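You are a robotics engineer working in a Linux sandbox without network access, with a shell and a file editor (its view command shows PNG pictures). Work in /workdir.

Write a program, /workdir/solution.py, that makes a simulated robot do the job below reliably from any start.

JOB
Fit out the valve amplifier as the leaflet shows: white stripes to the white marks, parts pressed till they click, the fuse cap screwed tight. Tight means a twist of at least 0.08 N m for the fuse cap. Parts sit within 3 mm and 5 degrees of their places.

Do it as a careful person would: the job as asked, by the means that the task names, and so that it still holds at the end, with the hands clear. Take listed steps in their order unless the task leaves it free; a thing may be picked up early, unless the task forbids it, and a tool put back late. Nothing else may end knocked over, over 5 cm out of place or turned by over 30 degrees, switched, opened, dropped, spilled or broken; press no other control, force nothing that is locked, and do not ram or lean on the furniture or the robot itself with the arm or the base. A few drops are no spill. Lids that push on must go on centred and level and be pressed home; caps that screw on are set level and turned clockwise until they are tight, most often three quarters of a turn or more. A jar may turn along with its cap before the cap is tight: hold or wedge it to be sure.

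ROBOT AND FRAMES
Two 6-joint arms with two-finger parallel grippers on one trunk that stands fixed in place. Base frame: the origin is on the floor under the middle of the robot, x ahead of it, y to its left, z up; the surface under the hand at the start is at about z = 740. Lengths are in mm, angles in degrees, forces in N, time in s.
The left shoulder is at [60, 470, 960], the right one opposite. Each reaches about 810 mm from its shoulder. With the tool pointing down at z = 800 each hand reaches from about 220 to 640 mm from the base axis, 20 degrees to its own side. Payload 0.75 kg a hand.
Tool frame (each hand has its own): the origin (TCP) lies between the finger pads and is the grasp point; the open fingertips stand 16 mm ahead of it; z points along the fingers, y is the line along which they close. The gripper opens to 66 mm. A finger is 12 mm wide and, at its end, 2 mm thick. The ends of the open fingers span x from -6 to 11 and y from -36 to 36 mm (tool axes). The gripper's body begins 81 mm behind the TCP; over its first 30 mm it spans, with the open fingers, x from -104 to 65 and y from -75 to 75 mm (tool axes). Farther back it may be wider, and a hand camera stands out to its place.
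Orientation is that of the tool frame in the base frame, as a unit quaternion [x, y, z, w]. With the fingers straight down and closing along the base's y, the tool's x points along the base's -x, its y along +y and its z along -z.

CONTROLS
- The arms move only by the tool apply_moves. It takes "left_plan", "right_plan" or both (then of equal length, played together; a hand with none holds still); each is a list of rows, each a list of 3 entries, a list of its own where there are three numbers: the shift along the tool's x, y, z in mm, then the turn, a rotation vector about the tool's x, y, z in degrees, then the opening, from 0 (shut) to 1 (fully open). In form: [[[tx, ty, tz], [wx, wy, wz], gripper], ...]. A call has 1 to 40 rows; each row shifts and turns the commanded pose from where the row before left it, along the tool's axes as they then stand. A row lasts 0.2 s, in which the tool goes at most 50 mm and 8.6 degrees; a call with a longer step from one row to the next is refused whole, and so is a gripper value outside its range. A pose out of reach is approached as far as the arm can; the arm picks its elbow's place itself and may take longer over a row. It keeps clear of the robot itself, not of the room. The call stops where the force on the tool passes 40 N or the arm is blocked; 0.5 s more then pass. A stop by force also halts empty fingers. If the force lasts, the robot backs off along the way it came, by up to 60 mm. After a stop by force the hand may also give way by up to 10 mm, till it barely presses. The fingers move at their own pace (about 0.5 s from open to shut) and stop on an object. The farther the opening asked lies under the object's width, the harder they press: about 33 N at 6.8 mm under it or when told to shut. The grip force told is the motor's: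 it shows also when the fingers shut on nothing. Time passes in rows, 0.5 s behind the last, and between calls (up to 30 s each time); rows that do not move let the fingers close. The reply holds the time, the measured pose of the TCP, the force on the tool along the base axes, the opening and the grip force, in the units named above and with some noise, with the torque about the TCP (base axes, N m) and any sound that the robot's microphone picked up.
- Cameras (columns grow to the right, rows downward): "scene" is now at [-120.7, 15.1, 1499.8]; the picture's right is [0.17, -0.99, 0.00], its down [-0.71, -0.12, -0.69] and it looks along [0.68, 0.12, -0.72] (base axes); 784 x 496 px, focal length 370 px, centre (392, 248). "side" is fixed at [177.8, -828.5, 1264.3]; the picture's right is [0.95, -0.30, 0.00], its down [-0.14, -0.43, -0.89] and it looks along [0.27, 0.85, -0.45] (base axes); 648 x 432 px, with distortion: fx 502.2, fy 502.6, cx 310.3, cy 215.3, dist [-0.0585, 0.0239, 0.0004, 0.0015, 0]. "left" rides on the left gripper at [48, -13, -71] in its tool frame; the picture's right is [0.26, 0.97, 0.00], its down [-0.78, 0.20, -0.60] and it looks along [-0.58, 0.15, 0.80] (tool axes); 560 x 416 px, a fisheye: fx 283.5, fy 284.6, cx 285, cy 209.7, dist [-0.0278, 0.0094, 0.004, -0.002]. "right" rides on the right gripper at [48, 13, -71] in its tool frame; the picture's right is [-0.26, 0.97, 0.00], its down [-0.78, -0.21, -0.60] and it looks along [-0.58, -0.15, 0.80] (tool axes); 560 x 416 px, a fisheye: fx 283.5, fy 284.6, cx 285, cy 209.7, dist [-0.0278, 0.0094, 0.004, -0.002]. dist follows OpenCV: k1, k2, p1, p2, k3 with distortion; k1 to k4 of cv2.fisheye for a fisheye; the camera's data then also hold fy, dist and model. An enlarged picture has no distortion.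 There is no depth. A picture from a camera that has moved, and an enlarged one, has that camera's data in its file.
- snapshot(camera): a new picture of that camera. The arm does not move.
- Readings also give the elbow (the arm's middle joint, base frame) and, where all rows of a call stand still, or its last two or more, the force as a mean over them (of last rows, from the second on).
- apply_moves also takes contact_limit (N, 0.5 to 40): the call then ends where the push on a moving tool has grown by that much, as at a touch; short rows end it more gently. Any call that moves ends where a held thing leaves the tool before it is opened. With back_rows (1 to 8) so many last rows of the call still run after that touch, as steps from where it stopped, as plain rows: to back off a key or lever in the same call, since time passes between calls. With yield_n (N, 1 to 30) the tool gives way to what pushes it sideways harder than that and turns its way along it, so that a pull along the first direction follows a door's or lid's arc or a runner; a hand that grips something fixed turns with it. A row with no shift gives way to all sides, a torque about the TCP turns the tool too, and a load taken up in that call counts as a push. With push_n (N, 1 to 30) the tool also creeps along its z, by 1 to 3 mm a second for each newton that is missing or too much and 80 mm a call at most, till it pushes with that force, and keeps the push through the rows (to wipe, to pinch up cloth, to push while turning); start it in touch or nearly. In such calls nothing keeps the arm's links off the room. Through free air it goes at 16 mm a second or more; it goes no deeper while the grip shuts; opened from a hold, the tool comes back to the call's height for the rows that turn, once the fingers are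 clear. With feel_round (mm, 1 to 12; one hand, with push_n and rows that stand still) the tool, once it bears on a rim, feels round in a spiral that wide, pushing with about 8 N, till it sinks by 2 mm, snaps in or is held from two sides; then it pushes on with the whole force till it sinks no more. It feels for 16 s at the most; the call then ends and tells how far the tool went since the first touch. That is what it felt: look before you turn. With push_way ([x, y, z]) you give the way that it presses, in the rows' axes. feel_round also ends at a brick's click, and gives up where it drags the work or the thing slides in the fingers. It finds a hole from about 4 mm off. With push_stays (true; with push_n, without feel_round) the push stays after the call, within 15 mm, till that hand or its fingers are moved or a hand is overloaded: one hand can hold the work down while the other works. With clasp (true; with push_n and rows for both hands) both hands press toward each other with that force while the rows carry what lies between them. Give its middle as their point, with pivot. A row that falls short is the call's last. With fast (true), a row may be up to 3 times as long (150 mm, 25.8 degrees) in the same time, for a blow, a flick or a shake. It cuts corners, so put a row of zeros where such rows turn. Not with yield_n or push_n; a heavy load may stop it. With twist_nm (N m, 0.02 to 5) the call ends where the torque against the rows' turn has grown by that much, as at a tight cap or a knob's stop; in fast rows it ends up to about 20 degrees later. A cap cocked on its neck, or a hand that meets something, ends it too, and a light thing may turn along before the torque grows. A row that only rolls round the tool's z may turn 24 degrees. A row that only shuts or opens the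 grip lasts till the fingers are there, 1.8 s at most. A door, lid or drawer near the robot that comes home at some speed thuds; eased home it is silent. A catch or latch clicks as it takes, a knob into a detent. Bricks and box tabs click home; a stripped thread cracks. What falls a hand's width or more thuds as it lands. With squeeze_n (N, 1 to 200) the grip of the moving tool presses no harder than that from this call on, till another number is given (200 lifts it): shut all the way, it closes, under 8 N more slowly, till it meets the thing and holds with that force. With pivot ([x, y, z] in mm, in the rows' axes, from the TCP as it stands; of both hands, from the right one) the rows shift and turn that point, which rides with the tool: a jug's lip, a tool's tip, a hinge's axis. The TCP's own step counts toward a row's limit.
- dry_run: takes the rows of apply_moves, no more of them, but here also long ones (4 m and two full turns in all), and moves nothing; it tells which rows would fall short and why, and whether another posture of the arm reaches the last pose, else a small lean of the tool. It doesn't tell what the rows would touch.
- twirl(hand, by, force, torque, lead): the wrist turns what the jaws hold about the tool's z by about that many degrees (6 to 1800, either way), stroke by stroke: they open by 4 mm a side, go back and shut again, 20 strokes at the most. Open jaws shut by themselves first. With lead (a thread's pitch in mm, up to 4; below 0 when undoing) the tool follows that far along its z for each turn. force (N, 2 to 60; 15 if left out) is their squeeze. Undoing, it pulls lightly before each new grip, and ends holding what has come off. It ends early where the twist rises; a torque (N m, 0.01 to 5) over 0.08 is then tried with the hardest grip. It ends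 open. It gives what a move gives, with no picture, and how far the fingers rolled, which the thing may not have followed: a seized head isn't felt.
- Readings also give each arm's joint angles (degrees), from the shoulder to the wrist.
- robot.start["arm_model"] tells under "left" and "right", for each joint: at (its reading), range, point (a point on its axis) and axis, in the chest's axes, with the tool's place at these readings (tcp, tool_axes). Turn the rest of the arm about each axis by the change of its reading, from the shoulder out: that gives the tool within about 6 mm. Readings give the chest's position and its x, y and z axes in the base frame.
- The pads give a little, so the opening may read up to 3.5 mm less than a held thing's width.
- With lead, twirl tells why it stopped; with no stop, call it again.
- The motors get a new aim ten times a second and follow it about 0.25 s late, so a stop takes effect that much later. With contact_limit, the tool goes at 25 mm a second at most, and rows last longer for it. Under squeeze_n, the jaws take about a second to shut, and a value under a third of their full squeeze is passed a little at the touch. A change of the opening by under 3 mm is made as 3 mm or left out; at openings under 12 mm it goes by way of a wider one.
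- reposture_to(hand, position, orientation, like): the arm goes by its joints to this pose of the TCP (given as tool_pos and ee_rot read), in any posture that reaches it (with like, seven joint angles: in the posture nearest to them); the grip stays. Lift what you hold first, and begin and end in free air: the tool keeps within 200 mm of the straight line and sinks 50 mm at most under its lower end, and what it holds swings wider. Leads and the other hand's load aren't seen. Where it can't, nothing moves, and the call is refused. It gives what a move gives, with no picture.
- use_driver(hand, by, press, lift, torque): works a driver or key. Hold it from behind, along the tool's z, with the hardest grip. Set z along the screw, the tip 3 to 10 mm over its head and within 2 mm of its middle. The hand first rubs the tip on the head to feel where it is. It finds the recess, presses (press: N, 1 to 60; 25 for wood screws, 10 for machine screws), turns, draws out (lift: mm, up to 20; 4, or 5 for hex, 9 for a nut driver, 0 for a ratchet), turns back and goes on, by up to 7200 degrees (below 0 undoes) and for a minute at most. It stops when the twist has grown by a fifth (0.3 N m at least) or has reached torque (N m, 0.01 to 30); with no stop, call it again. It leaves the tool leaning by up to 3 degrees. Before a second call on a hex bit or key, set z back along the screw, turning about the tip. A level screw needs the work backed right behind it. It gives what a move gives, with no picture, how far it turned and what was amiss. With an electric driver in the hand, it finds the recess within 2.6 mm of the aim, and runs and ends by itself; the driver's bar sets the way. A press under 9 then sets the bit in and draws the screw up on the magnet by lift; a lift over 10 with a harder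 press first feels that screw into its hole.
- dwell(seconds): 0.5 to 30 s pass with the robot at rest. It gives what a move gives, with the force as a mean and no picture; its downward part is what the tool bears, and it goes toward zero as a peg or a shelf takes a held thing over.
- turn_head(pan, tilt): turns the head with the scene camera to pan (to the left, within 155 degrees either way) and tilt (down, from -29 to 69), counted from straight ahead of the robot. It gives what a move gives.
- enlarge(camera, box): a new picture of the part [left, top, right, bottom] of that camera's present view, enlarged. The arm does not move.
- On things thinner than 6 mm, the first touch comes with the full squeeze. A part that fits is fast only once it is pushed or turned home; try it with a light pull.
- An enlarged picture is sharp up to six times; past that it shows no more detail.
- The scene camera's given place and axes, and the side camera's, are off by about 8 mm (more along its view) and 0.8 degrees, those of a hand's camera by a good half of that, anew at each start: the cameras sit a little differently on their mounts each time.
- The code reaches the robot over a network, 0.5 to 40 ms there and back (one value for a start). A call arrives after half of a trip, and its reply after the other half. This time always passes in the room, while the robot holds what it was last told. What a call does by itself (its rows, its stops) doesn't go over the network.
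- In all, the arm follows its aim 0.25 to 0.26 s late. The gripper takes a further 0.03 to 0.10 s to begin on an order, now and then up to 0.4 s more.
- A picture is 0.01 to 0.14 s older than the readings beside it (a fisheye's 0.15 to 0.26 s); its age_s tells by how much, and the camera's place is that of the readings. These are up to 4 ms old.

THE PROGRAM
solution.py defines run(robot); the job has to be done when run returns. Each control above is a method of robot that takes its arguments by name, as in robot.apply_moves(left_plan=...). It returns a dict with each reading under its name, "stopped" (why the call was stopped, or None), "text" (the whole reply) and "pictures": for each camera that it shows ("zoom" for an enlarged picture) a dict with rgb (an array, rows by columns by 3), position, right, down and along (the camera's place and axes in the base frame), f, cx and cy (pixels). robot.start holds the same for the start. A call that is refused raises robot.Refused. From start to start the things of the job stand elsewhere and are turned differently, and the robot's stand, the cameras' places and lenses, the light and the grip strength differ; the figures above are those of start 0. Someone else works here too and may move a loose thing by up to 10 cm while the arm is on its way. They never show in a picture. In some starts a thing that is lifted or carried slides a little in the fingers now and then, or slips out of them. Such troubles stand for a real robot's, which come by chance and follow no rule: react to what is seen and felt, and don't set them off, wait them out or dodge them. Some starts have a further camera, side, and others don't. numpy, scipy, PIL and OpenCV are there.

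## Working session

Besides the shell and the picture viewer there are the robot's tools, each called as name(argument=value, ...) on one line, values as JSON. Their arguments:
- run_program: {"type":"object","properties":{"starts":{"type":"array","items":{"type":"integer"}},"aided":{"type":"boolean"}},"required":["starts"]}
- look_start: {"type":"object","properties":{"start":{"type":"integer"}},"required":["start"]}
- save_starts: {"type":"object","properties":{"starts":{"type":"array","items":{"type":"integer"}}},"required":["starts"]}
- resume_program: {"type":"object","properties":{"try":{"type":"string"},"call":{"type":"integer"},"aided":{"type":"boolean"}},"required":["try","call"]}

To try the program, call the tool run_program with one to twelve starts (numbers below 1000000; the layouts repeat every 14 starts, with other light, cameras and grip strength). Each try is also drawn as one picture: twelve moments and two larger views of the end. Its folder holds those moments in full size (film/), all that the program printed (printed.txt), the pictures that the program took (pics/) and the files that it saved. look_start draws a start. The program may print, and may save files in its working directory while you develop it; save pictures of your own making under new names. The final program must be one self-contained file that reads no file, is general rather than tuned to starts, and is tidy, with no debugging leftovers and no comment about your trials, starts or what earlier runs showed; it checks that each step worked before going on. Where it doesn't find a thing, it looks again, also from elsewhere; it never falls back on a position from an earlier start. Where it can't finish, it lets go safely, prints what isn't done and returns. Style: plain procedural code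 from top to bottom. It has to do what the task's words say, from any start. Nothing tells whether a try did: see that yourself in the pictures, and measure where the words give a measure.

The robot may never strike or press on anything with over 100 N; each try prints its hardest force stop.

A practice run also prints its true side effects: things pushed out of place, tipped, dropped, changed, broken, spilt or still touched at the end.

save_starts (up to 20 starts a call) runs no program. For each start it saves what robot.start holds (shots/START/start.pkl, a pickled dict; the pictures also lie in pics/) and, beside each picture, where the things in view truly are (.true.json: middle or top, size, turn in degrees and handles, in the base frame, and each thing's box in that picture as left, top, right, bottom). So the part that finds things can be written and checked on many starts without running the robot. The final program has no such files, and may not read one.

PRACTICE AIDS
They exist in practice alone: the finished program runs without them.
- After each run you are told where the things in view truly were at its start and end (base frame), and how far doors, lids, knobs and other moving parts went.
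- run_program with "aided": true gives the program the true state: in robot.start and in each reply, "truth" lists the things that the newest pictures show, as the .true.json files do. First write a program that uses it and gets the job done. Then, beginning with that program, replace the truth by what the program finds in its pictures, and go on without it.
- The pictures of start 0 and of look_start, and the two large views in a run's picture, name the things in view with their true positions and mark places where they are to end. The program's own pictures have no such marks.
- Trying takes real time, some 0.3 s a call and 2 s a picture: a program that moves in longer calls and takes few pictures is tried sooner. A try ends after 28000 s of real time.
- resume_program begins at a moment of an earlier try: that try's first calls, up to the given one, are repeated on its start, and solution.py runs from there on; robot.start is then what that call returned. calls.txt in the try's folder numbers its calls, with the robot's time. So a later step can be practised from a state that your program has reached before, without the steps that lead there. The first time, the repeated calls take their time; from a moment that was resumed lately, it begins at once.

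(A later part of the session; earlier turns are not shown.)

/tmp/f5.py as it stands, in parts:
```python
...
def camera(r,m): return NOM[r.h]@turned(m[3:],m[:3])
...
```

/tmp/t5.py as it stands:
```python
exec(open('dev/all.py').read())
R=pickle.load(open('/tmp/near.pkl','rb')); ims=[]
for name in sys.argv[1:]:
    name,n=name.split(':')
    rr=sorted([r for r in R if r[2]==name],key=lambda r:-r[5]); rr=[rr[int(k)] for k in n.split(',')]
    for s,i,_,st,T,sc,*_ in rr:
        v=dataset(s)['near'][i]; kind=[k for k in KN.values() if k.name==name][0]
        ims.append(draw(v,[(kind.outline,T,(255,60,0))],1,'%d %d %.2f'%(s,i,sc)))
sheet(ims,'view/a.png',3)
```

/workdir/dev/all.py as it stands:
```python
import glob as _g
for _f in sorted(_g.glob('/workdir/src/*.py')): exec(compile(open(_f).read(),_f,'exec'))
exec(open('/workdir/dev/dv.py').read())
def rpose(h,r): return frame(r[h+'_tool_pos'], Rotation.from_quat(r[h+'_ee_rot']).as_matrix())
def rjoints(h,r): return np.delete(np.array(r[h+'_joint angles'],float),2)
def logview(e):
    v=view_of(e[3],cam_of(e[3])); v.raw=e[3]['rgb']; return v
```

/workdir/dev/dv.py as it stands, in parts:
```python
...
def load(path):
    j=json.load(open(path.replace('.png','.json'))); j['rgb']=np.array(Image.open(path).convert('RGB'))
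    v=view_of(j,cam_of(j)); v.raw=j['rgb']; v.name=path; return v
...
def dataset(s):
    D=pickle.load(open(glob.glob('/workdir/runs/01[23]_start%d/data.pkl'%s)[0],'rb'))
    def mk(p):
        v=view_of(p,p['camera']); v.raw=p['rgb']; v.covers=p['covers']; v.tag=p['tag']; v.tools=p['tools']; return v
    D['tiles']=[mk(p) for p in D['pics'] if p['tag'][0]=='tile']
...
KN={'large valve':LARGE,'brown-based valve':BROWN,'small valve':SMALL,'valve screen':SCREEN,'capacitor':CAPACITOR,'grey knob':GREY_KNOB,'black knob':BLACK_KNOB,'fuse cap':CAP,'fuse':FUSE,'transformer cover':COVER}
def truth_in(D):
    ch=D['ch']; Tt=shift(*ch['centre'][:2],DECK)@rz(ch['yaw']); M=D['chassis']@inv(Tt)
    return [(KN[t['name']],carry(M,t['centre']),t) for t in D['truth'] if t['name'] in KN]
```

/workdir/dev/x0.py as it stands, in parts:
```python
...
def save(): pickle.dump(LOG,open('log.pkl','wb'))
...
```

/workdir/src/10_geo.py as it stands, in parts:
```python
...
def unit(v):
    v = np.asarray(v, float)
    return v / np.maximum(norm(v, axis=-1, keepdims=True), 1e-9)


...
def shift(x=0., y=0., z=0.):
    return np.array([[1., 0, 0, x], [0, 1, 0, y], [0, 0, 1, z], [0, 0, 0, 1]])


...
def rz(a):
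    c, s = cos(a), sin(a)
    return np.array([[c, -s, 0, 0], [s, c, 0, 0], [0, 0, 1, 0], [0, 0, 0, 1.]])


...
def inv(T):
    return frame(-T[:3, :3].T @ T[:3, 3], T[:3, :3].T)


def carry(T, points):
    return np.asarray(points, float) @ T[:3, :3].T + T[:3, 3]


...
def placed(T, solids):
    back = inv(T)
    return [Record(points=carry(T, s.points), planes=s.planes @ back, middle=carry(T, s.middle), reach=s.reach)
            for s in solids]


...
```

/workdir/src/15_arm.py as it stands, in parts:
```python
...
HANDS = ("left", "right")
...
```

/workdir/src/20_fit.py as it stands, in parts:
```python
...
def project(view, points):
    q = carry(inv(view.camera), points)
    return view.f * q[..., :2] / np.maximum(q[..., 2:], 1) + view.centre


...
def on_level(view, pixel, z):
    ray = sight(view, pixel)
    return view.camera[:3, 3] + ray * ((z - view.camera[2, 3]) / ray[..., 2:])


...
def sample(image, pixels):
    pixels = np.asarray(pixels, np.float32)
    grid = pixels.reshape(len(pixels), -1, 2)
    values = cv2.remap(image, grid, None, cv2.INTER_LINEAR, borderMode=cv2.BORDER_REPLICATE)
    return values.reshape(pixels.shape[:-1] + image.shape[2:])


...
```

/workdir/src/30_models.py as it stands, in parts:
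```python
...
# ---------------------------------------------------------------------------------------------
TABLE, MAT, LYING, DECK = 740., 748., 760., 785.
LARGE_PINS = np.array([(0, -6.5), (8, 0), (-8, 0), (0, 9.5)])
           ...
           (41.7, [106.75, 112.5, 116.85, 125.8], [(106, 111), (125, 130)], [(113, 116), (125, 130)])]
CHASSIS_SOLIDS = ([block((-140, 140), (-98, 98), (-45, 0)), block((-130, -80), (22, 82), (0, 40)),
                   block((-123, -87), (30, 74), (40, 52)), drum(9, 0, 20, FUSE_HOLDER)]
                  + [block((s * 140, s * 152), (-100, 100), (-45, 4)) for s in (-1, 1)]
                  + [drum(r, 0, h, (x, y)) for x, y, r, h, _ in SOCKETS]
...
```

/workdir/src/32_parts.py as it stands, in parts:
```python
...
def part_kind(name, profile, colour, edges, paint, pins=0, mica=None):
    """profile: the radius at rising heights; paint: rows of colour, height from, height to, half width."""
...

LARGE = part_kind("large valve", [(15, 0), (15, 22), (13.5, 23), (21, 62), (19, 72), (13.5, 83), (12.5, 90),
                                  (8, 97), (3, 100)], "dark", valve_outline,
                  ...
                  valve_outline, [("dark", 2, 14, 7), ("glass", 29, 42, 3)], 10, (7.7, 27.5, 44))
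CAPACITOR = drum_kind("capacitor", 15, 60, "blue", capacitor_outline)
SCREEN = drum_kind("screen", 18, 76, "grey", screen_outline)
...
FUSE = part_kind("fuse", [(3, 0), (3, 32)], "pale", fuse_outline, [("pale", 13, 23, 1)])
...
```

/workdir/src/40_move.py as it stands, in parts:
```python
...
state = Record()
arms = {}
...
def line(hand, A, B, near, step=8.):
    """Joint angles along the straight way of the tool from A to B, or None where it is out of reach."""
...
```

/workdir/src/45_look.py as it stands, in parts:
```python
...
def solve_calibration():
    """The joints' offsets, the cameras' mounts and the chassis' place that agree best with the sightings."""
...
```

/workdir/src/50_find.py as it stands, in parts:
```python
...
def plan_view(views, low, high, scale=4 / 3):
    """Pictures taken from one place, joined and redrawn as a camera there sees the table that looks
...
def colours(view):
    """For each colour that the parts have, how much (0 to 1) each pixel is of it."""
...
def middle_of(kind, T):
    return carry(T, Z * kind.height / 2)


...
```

View /workdir/view/a.png

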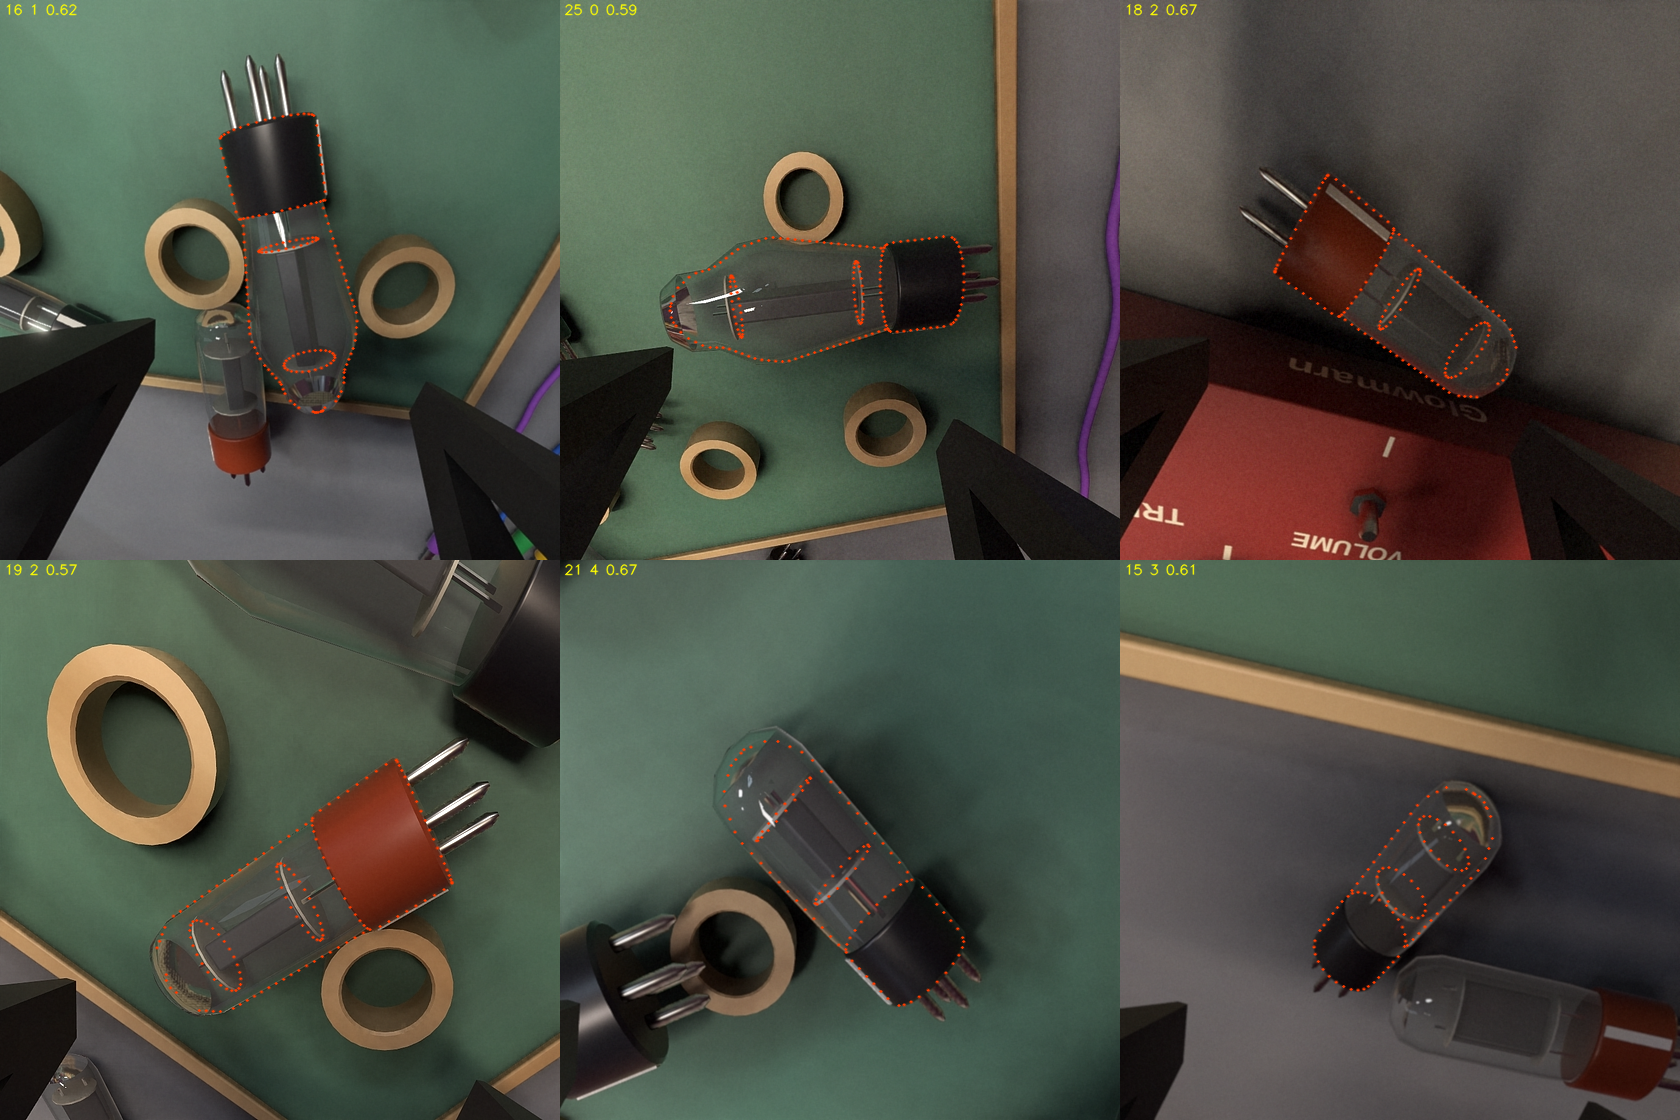

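```bash
cd /workdir; cat > /tmp/t6.py <<'E'
exec(open('dev/all.py').read())
R=pickle.load(open('/tmp/near.pkl','rb'))
cams={}
for s in range(14,28):
    D=pickle.load(open(glob.glob('/workdir/runs/01[23]_start%d/data.pkl'%s)[0],'rb'))
    cams[s]=[p for p in D['pics'] if p['tag'][0]=='part']
for names in (['screen'],['capacitor'],['transformer cover'],['large valve'],['fuse cap','black knob']):
    A=[];b=[]
    for s,i,n,st,T,sc,e,d in R:
        if n in names and sc>.3:
            c=np.array(cams[s][i]['tag'][2]['centre']); ray=c-cams[s][i]['camera'][:3,3]; ray2=T[:3,3]-cams[s][i]['camera'][:3,3]
            A.append(np.column_stack([ray/100,Z])); b.append(d)
    A=np.vstack(A);b=np.concatenate(b)
    x=least_squares(lambda x:A@x-b,[0,0],loss='soft_l1').x; print(names,'percent along ray, z',x,np.std(A@x-b))
print({s:np.round(np.median([r[7][2] for r in R if r[0]==s and r[2] in('screen','capacitor','transformer cover')]),1) for s in cams})
for t in D['truth']: print(t['name'],t['size'],t['foot_top_z'],t['tilt'])
E
python3 /tmp/t6.py; python3 /tmp/t5.py "screen:2" "capacitor:2" "grey knob:2" "black knob:2" "fuse cap:2" "fuse:1"
```

```text
['screen'] percent along ray, z [-0.26 -4.69] 1.20092615101898
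['capacitor'] percent along ray, z [ 0.3  -3.01] 1.449697472571612
['transformer cover'] percent along ray, z [ 0.52 -2.82] 3.4186164556263914
['large valve'] percent along ray, z [-0.09 -5.43] 1.663319706030739
['fuse cap', 'black knob'] percent along ray, z [ 0.48 -3.79] 1.5225976552789255
{14: np.float64(-4.6), 15: np.float64(-2.9), 16: np.float64(-2.8), 17: np.float64(-2.0), 18: np.float64(-5.3), 19: np.float64(-4.4), 20: np.float64(-3.3), 21: np.float64(-6.6), 22: np.float64(-3.7), 23: np.float64(-3.3), 24: np.float64(-5.7), 25: np.float64(-3.1), 26: np.float64(-2.9), 27: np.float64(-4.5)}
amplifier chassis [304.0, 200.0, 98.0] [740.0, 838.0] 0
fuse [6.0, 6.0, 32.0] [748.0, 780.0] 0
transformer cover [58.0, 70.0, 56.0] [748.0, 804.0] 0
large valve [42.0, 42.0, 114.0] [735.0, 800.0] 84
large valve [42.0, 42.0, 114.0] [740.0, 795.0] 88
brown-based valve [30.0, 30.0, 93.0] [744.0, 781.0] 91
small valve [21.0, 21.0, 66.0] [735.0, 766.0] 91
small valve [21.0, 21.0, 66.0] [738.0, 763.0] 91
valve screen [36.0, 36.0, 76.0] [744.0, 788.0] 90
valve screen [36.0, 36.0, 76.0] [740.0, 776.0] 90
capacitor [30.0, 30.0, 60.0] [748.0, 778.0] 90
capacitor [30.0, 30.0, 60.0] [748.0, 778.0] 90
grey knob [25.0, 25.0, 18.0] [740.0, 758.0] 0
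black knob [34.0, 34.0, 18.0] [748.0, 766.0] 0
grey knob [25.0, 25.0, 18.0] [740.0, 758.0] 0
fuse cap [26.0, 26.0, 25.0] [748.0, 773.0] 0
```

View /workdir/view/a.png

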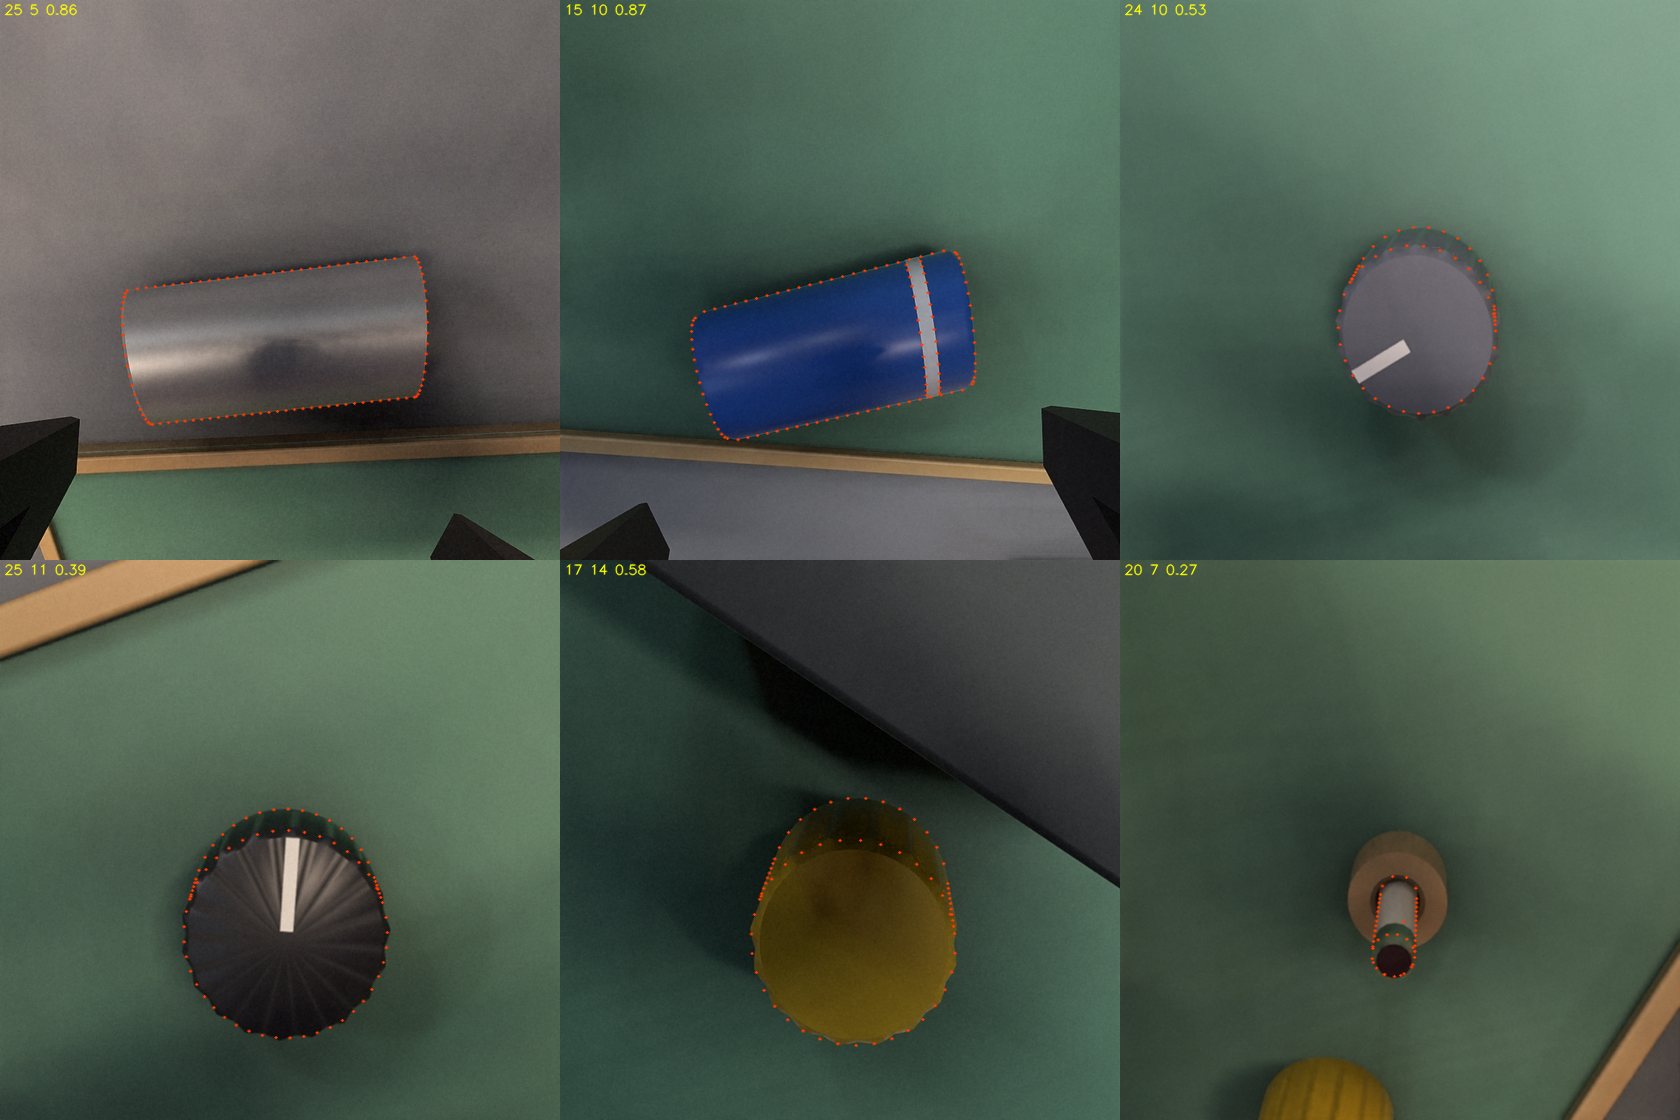

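```bash
cd /workdir; cat > /tmp/t7.py <<'E'
exec(open('dev/all.py').read())
world=Record()
Ds=[pickle.load(open(glob.glob('/workdir/runs/01[23]_start%d/data.pkl'%s)[0],'rb')) for s in range(14,28,2)]
for D in Ds: D['pics']=None
for dz in (0,2,4,6):
    off=[];cost=[]
    for D in Ds:
        arms.update(D['arms']); state.sightings=D['sightings']; state.first_chassis=shift(z=dz)@D['chassis']; state.calibration=np.zeros(29)
        r=solve_calibration(); off+= [arms[h].offsets for h in HANDS]; cost.append((r**2).sum()+(state.calibration**2).sum())
    print(dz,np.mean(off,0),np.std(off,0),np.mean(cost))
E
python3 /tmp/t7.py
```

```text
0 [ 0.18  0.44 -0.26 -0.76  0.22  0.01 -0.02] [0.8  0.11 0.15 2.01 1.54 1.44 0.04] 47.7555706334225
2 [ 0.24  0.11 -0.05 -0.76  0.24  0.07 -0.01] [0.79 0.1  0.14 2.02 1.54 1.43 0.04] 42.93207611028147
4 [ 0.3  -0.21  0.16 -0.77  0.25  0.11  0.  ] [0.79 0.1  0.15 2.03 1.54 1.43 0.04] 52.17513372400676
6 [ 0.36 -0.52  0.35 -0.76  0.28  0.16  0.02] [0.79 0.11 0.17 2.03 1.55 1.42 0.04] 75.8904286017391
```

```bash
cd /workdir; python3 - <<'E'
s=open('/workdir/src/30_models.py').read()
s=s.replace("748., 760., 785.","748., 760., 788.").replace("(-45, 0)","(-48, 0)").replace("(-45, 4)","(-48, 4)").replace("(40, 52)","(40, 51)")
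open('/workdir/src/30_models.py','w').write(s)
s=open('/workdir/dev/dv.py').read()
s=s.replace("    def mk(p):\n","    D['chassis']=shift(z=3)@D['chassis']\n    def mk(p):\n        p['camera']=shift(z=3)@p['camera']; p['covers']=placed(shift(z=3),p['covers'])\n")
open('/workdir/dev/dv.py','w').write(s)
E
cat > /tmp/t8.py <<'E'
exec(open('dev/all.py').read())
R=pickle.load(open('/tmp/near.pkl','rb')); acc={k.name:[] for k in (LARGE,BROWN,SMALL)}
for s in range(14,28):
    D=dataset(s)
    for s2,i,n,st,T,sc,e,d in R:
        if s2!=s or n not in acc or sc<.42 or st!='lying': continue
        v=D['near'][i]; T=shift(z=3)@T; kind=KN[n]; eye=v.camera[:3,3]; ray=unit(eye-middle_of(kind,T))
        if abs(ray@T[:3,2])>.4: continue
        ac=unit(np.cross(T[:3,2],ray)); zs=np.arange(-18,104,1/12); ys=np.arange(-24,24,1/12)
        g=T[:3,3]+zs[None,:,None]*T[:3,2]+ys[:,None,None]*ac
        acc[n].append(sample(v.rgb,project(v,g)))
ims=[]
for n,a in acc.items():
    a=np.array(a); L=np.log(a+20); gm=np.sqrt((np.gradient(L,axis=1)**2+np.gradient(L,axis=2)**2).sum(-1)); gm=(gm**2/(gm**2+.012**2)).mean(0); gm=(gm+gm[::-1])/2
    im=np.repeat((gm*255)[...,None],3,2); im[:288]=np.median(a,0)[:288]*1.6; im=np.clip(im,0,255).astype(np.uint8).copy()
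    for z in range(-10,101,10): cv2.line(im,(int((z+18)*12),280),(int((z+18)*12),296),(255,255,0)); cv2.putText(im,str(z),(int((z+18)*12),276),0,.5,(255,255,0))
    for r,z in KN[n].profile:
        for sg in (-1,1): cv2.circle(im,(int((z+18)*12),int((24+sg*r)*12)),3,(255,0,0),-1)
    for z in KN[n].mica[1:]: cv2.circle(im,(int((z+18)*12),int((24+KN[n].mica[0])*12)),3,(0,255,255),-1)
    print(n,len(a)); ims.append(im if n=='large valve' else im[84:-84])
Image.fromarray(np.vstack(ims)).save('view/a.png')
E
python3 /tmp/t8.py
```

```text
large valve 19
brown-based valve 10
small valve 21
```

View /workdir/view/a.png

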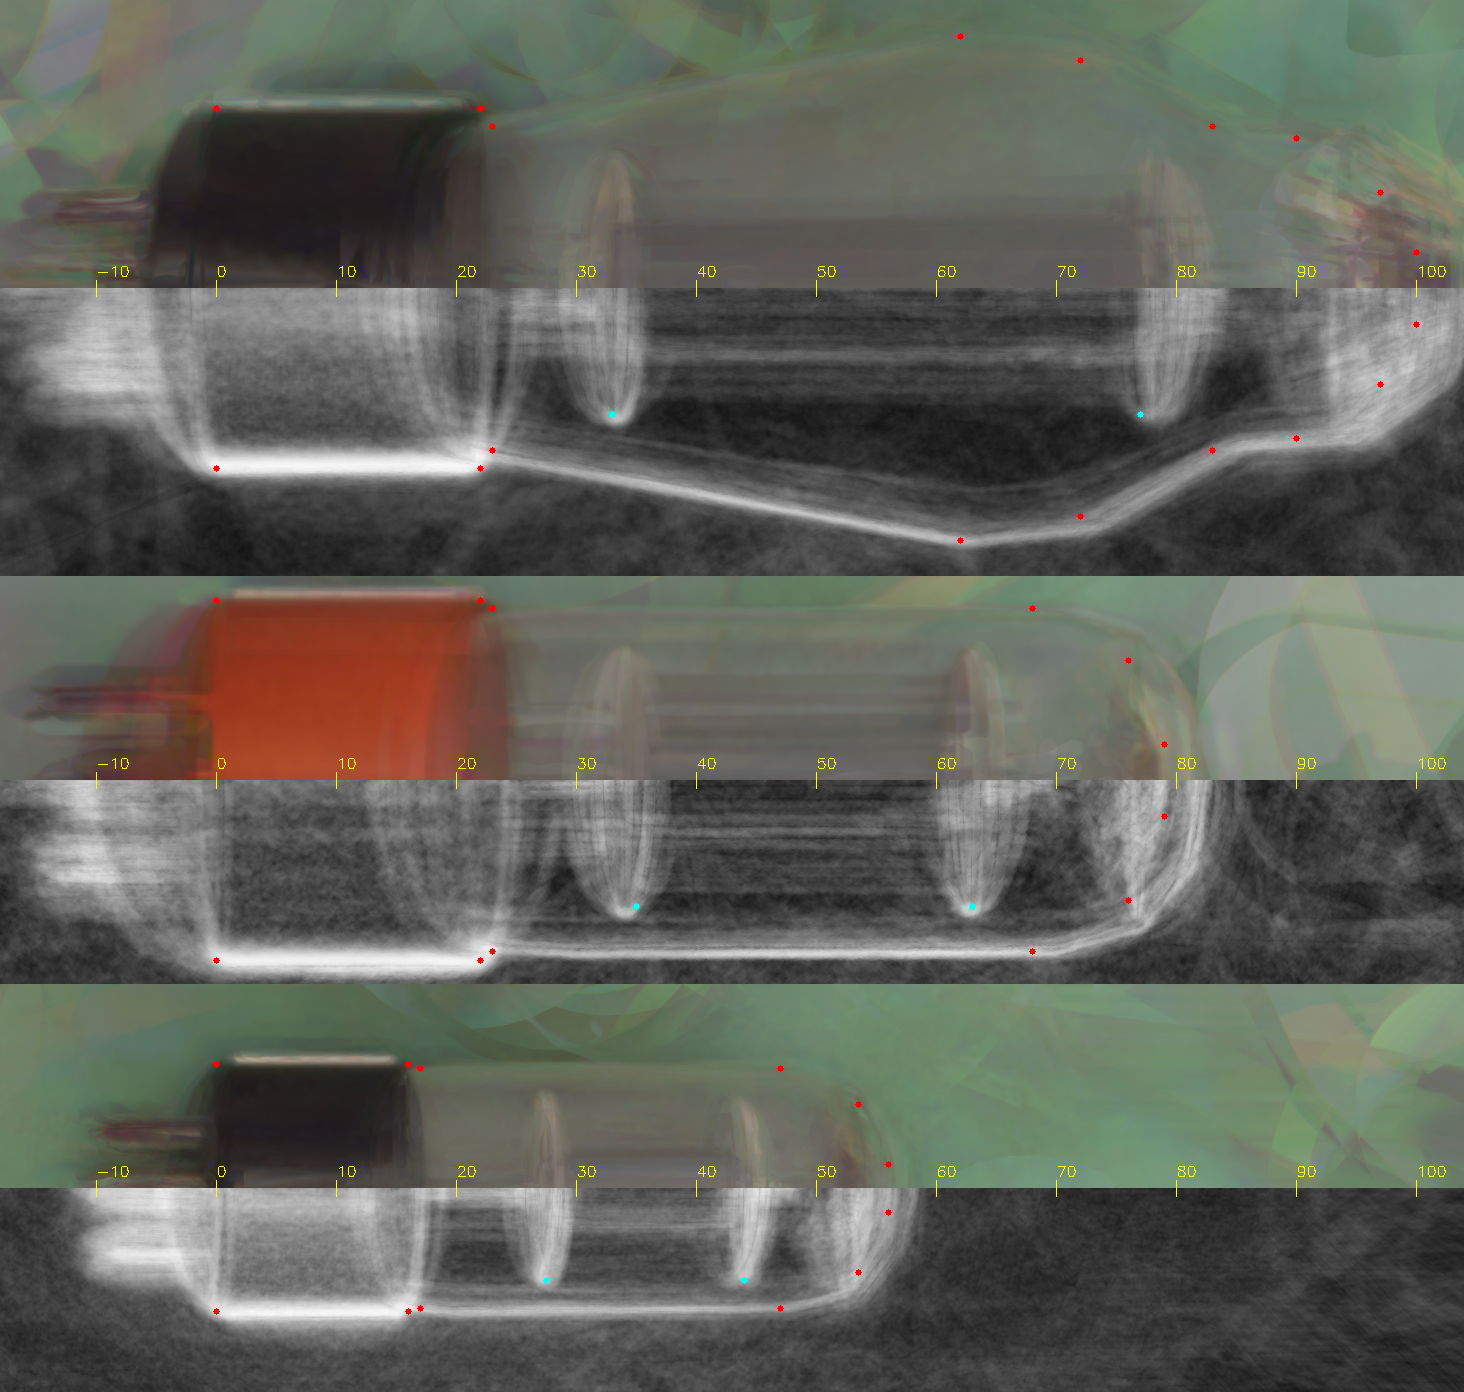

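```bash
cd /workdir; python3 - <<'E'
s=open('/workdir/src/32_parts.py').read()
i=s.index('LARGE = part_kind'); j=s.index('CAPACITOR =')
s=s[:i]+'''LARGE = part_kind("large valve", [(15, 0), (15, 22), (13.4, 23), (21, 62), (19.7, 72.5), (13.3, 84), (12.6, 93),
                                  (8, 98.5), (4, 100)], "dark", valve_outline,
                  [("dark", 3, 19, 10), ("glass", 38, 72, 4)], 14, (11, 33.3, 78.3))
BROWN = part_kind("brown-based valve", [(15, 0), (15, 22), (14.4, 23), (14.4, 69), (11.6, 76), (6, 79.5)], "rust",
                  valve_outline, [("rust", 3, 19, 10), ("glass", 37, 61, 4)], 14, (11, 34, 62.8))
SMALL = part_kind("small valve", [(10.4, 0), (10.4, 16), (10.2, 17), (10.2, 47.5), (8.7, 53), (4, 56)], "dark",
                  valve_outline, [("dark", 2, 14, 7), ("glass", 29, 42, 3)], 10, (7.8, 27.5, 44))
'''+s[j:]
open('/workdir/src/32_parts.py','w').write(s)
E
cat > /tmp/t9.py <<'E'
exec(open('dev/all.py').read())
acc=[[],[]]
for s in range(14,28):
    D=dataset(s); p=plan_view(D['tiles'],(240,-500),(820,580)); g=(colours(p)['green']>.5).astype(np.uint8)
    px=np.argwhere(cv2.morphologyEx(g,cv2.MORPH_OPEN,np.ones((7,7))))[:,::-1]; P=on_level(p,px,MAT)
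    out=[]
    for k,m in enumerate((P[:,1]>50,P[:,1]<50)):
        (x,y),(w,l),a=cv2.minAreaRect(P[m&(P[:,1]<540),:2].astype(np.float32))
        if a>45: a-=90; w,l=l,w
        out.append(np.round([x,y,w,l,a],1)); T=shift(x,y,0)@rz(a)
        xs=np.arange(170,-170,-.4); ys=np.arange(160,-160,-.4)
        G=carry(T,np.stack(np.meshgrid(xs,ys,[MAT],indexing='ij'),-1)[:,:,0]); acc[k].append(sample(p.rgb,project(p,G)))
    f=[c for k,c,t in truth_in(D) if k is FUSE][0]
    print(s,*out,'fuse',carry(inv(T),f)[:2],p.camera[:3,3])
im=np.hstack([np.median(a,0) for a in acc]).astype(np.uint8).copy()
for o in (0,800):
    for x in range(-150,151,50):
        for y in range(-150,151,50): cv2.circle(im,(int(o+(160-y)*2.5),int((170-x)*2.5)),2,(255,0,0),-1)
Image.fromarray(im).save('view/a.png')
E
python3 /tmp/t9.py
```

```text
14 [553.6 397.8 304.5 266.3   1. ] [ 565.1 -254.5  304.8  267.     1. ] fuse [-4.37 86.05] [-118.28   -0.33 1503.22]
15 [563.1 385.  305.6 266.9  -0.4] [ 559.3 -294.3  305.9  267.4   -1.9] fuse [-7.68 86.07] [-114.84   11.16 1501.36]
16 [559.1 386.5 305.1 266.3   0.3] [ 562.4 -265.4  305.5  266.8    0.3] fuse [-7.71 85.86] [-128.08   11.69 1495.05]
17 [558.8 391.3 305.  266.1   0. ] [ 571.7 -275.5  305.7  266.8    1.7] fuse [-6.07 85.37] [-110.05    7.11 1485.18]
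18 [560.  385.1 305.1 266.3   0.9] [ 555.8 -262.8  304.9  266.4    0.2] fuse [-7.63 85.68] [-129.99   -4.39 1501.08]
19 [560.1 387.6 304.1 265.2   0. ] [ 560.8 -264.3  304.1  265.9    0. ] fuse [-7.22 85.9 ] [-140.57    9.1  1507.93]
20 [568.1 387.1 304.1 265.3   0. ] [ 581.6 -256.5  304.9  266.4    1. ] fuse [-6.67 86.56] [-111.6    -2.03 1496.42]
21 [562.7 385.2 305.6 266.4  -0.3] [ 547.3 -283.4  305.9  266.5    8.3] fuse [-7.42 85.83] [-114.46    9.04 1496.7 ]
22 [568.1 332.7 310.1 266.4  -0.5] [ 571.1 -330.3  305.5  266.9   -3.3] fuse [-6.56 85.78] [-122.99    4.94 1504.45]
23 [566.4 390.8 306.6 267.2   0.3] [ 574.7 -256.1  306.4  267.6    3.2] fuse [-5.47 86.55] [-108.24   -4.07 1498.64]
24 [564.9 392.9 305.  266.2  -1.1] [ 570.4 -250.9  305.2  266.5    1.7] fuse [-7.89 84.68] [-126.98    4.06 1516.01]
25 [568.2 386.2 304.1 265.2   0. ] [ 579.2 -273.1  304.8  266.5   -3.2] fuse [-8.2  85.19] [-121.66    2.61 1506.04]
26 [560.8 391.3 303.9 264.9   0.6] [ 582.1 -256.2  304.3  265.7    0.4] fuse [-8.36 85.07] [-108.53    3.69 1488.62]
27 [562.2 386.  305.6 266.7   0. ] [ 571.9 -283.6  305.8  267.    -2.3] fuse [-7.67 84.89] [-130.92   12.31 1506.18]
```

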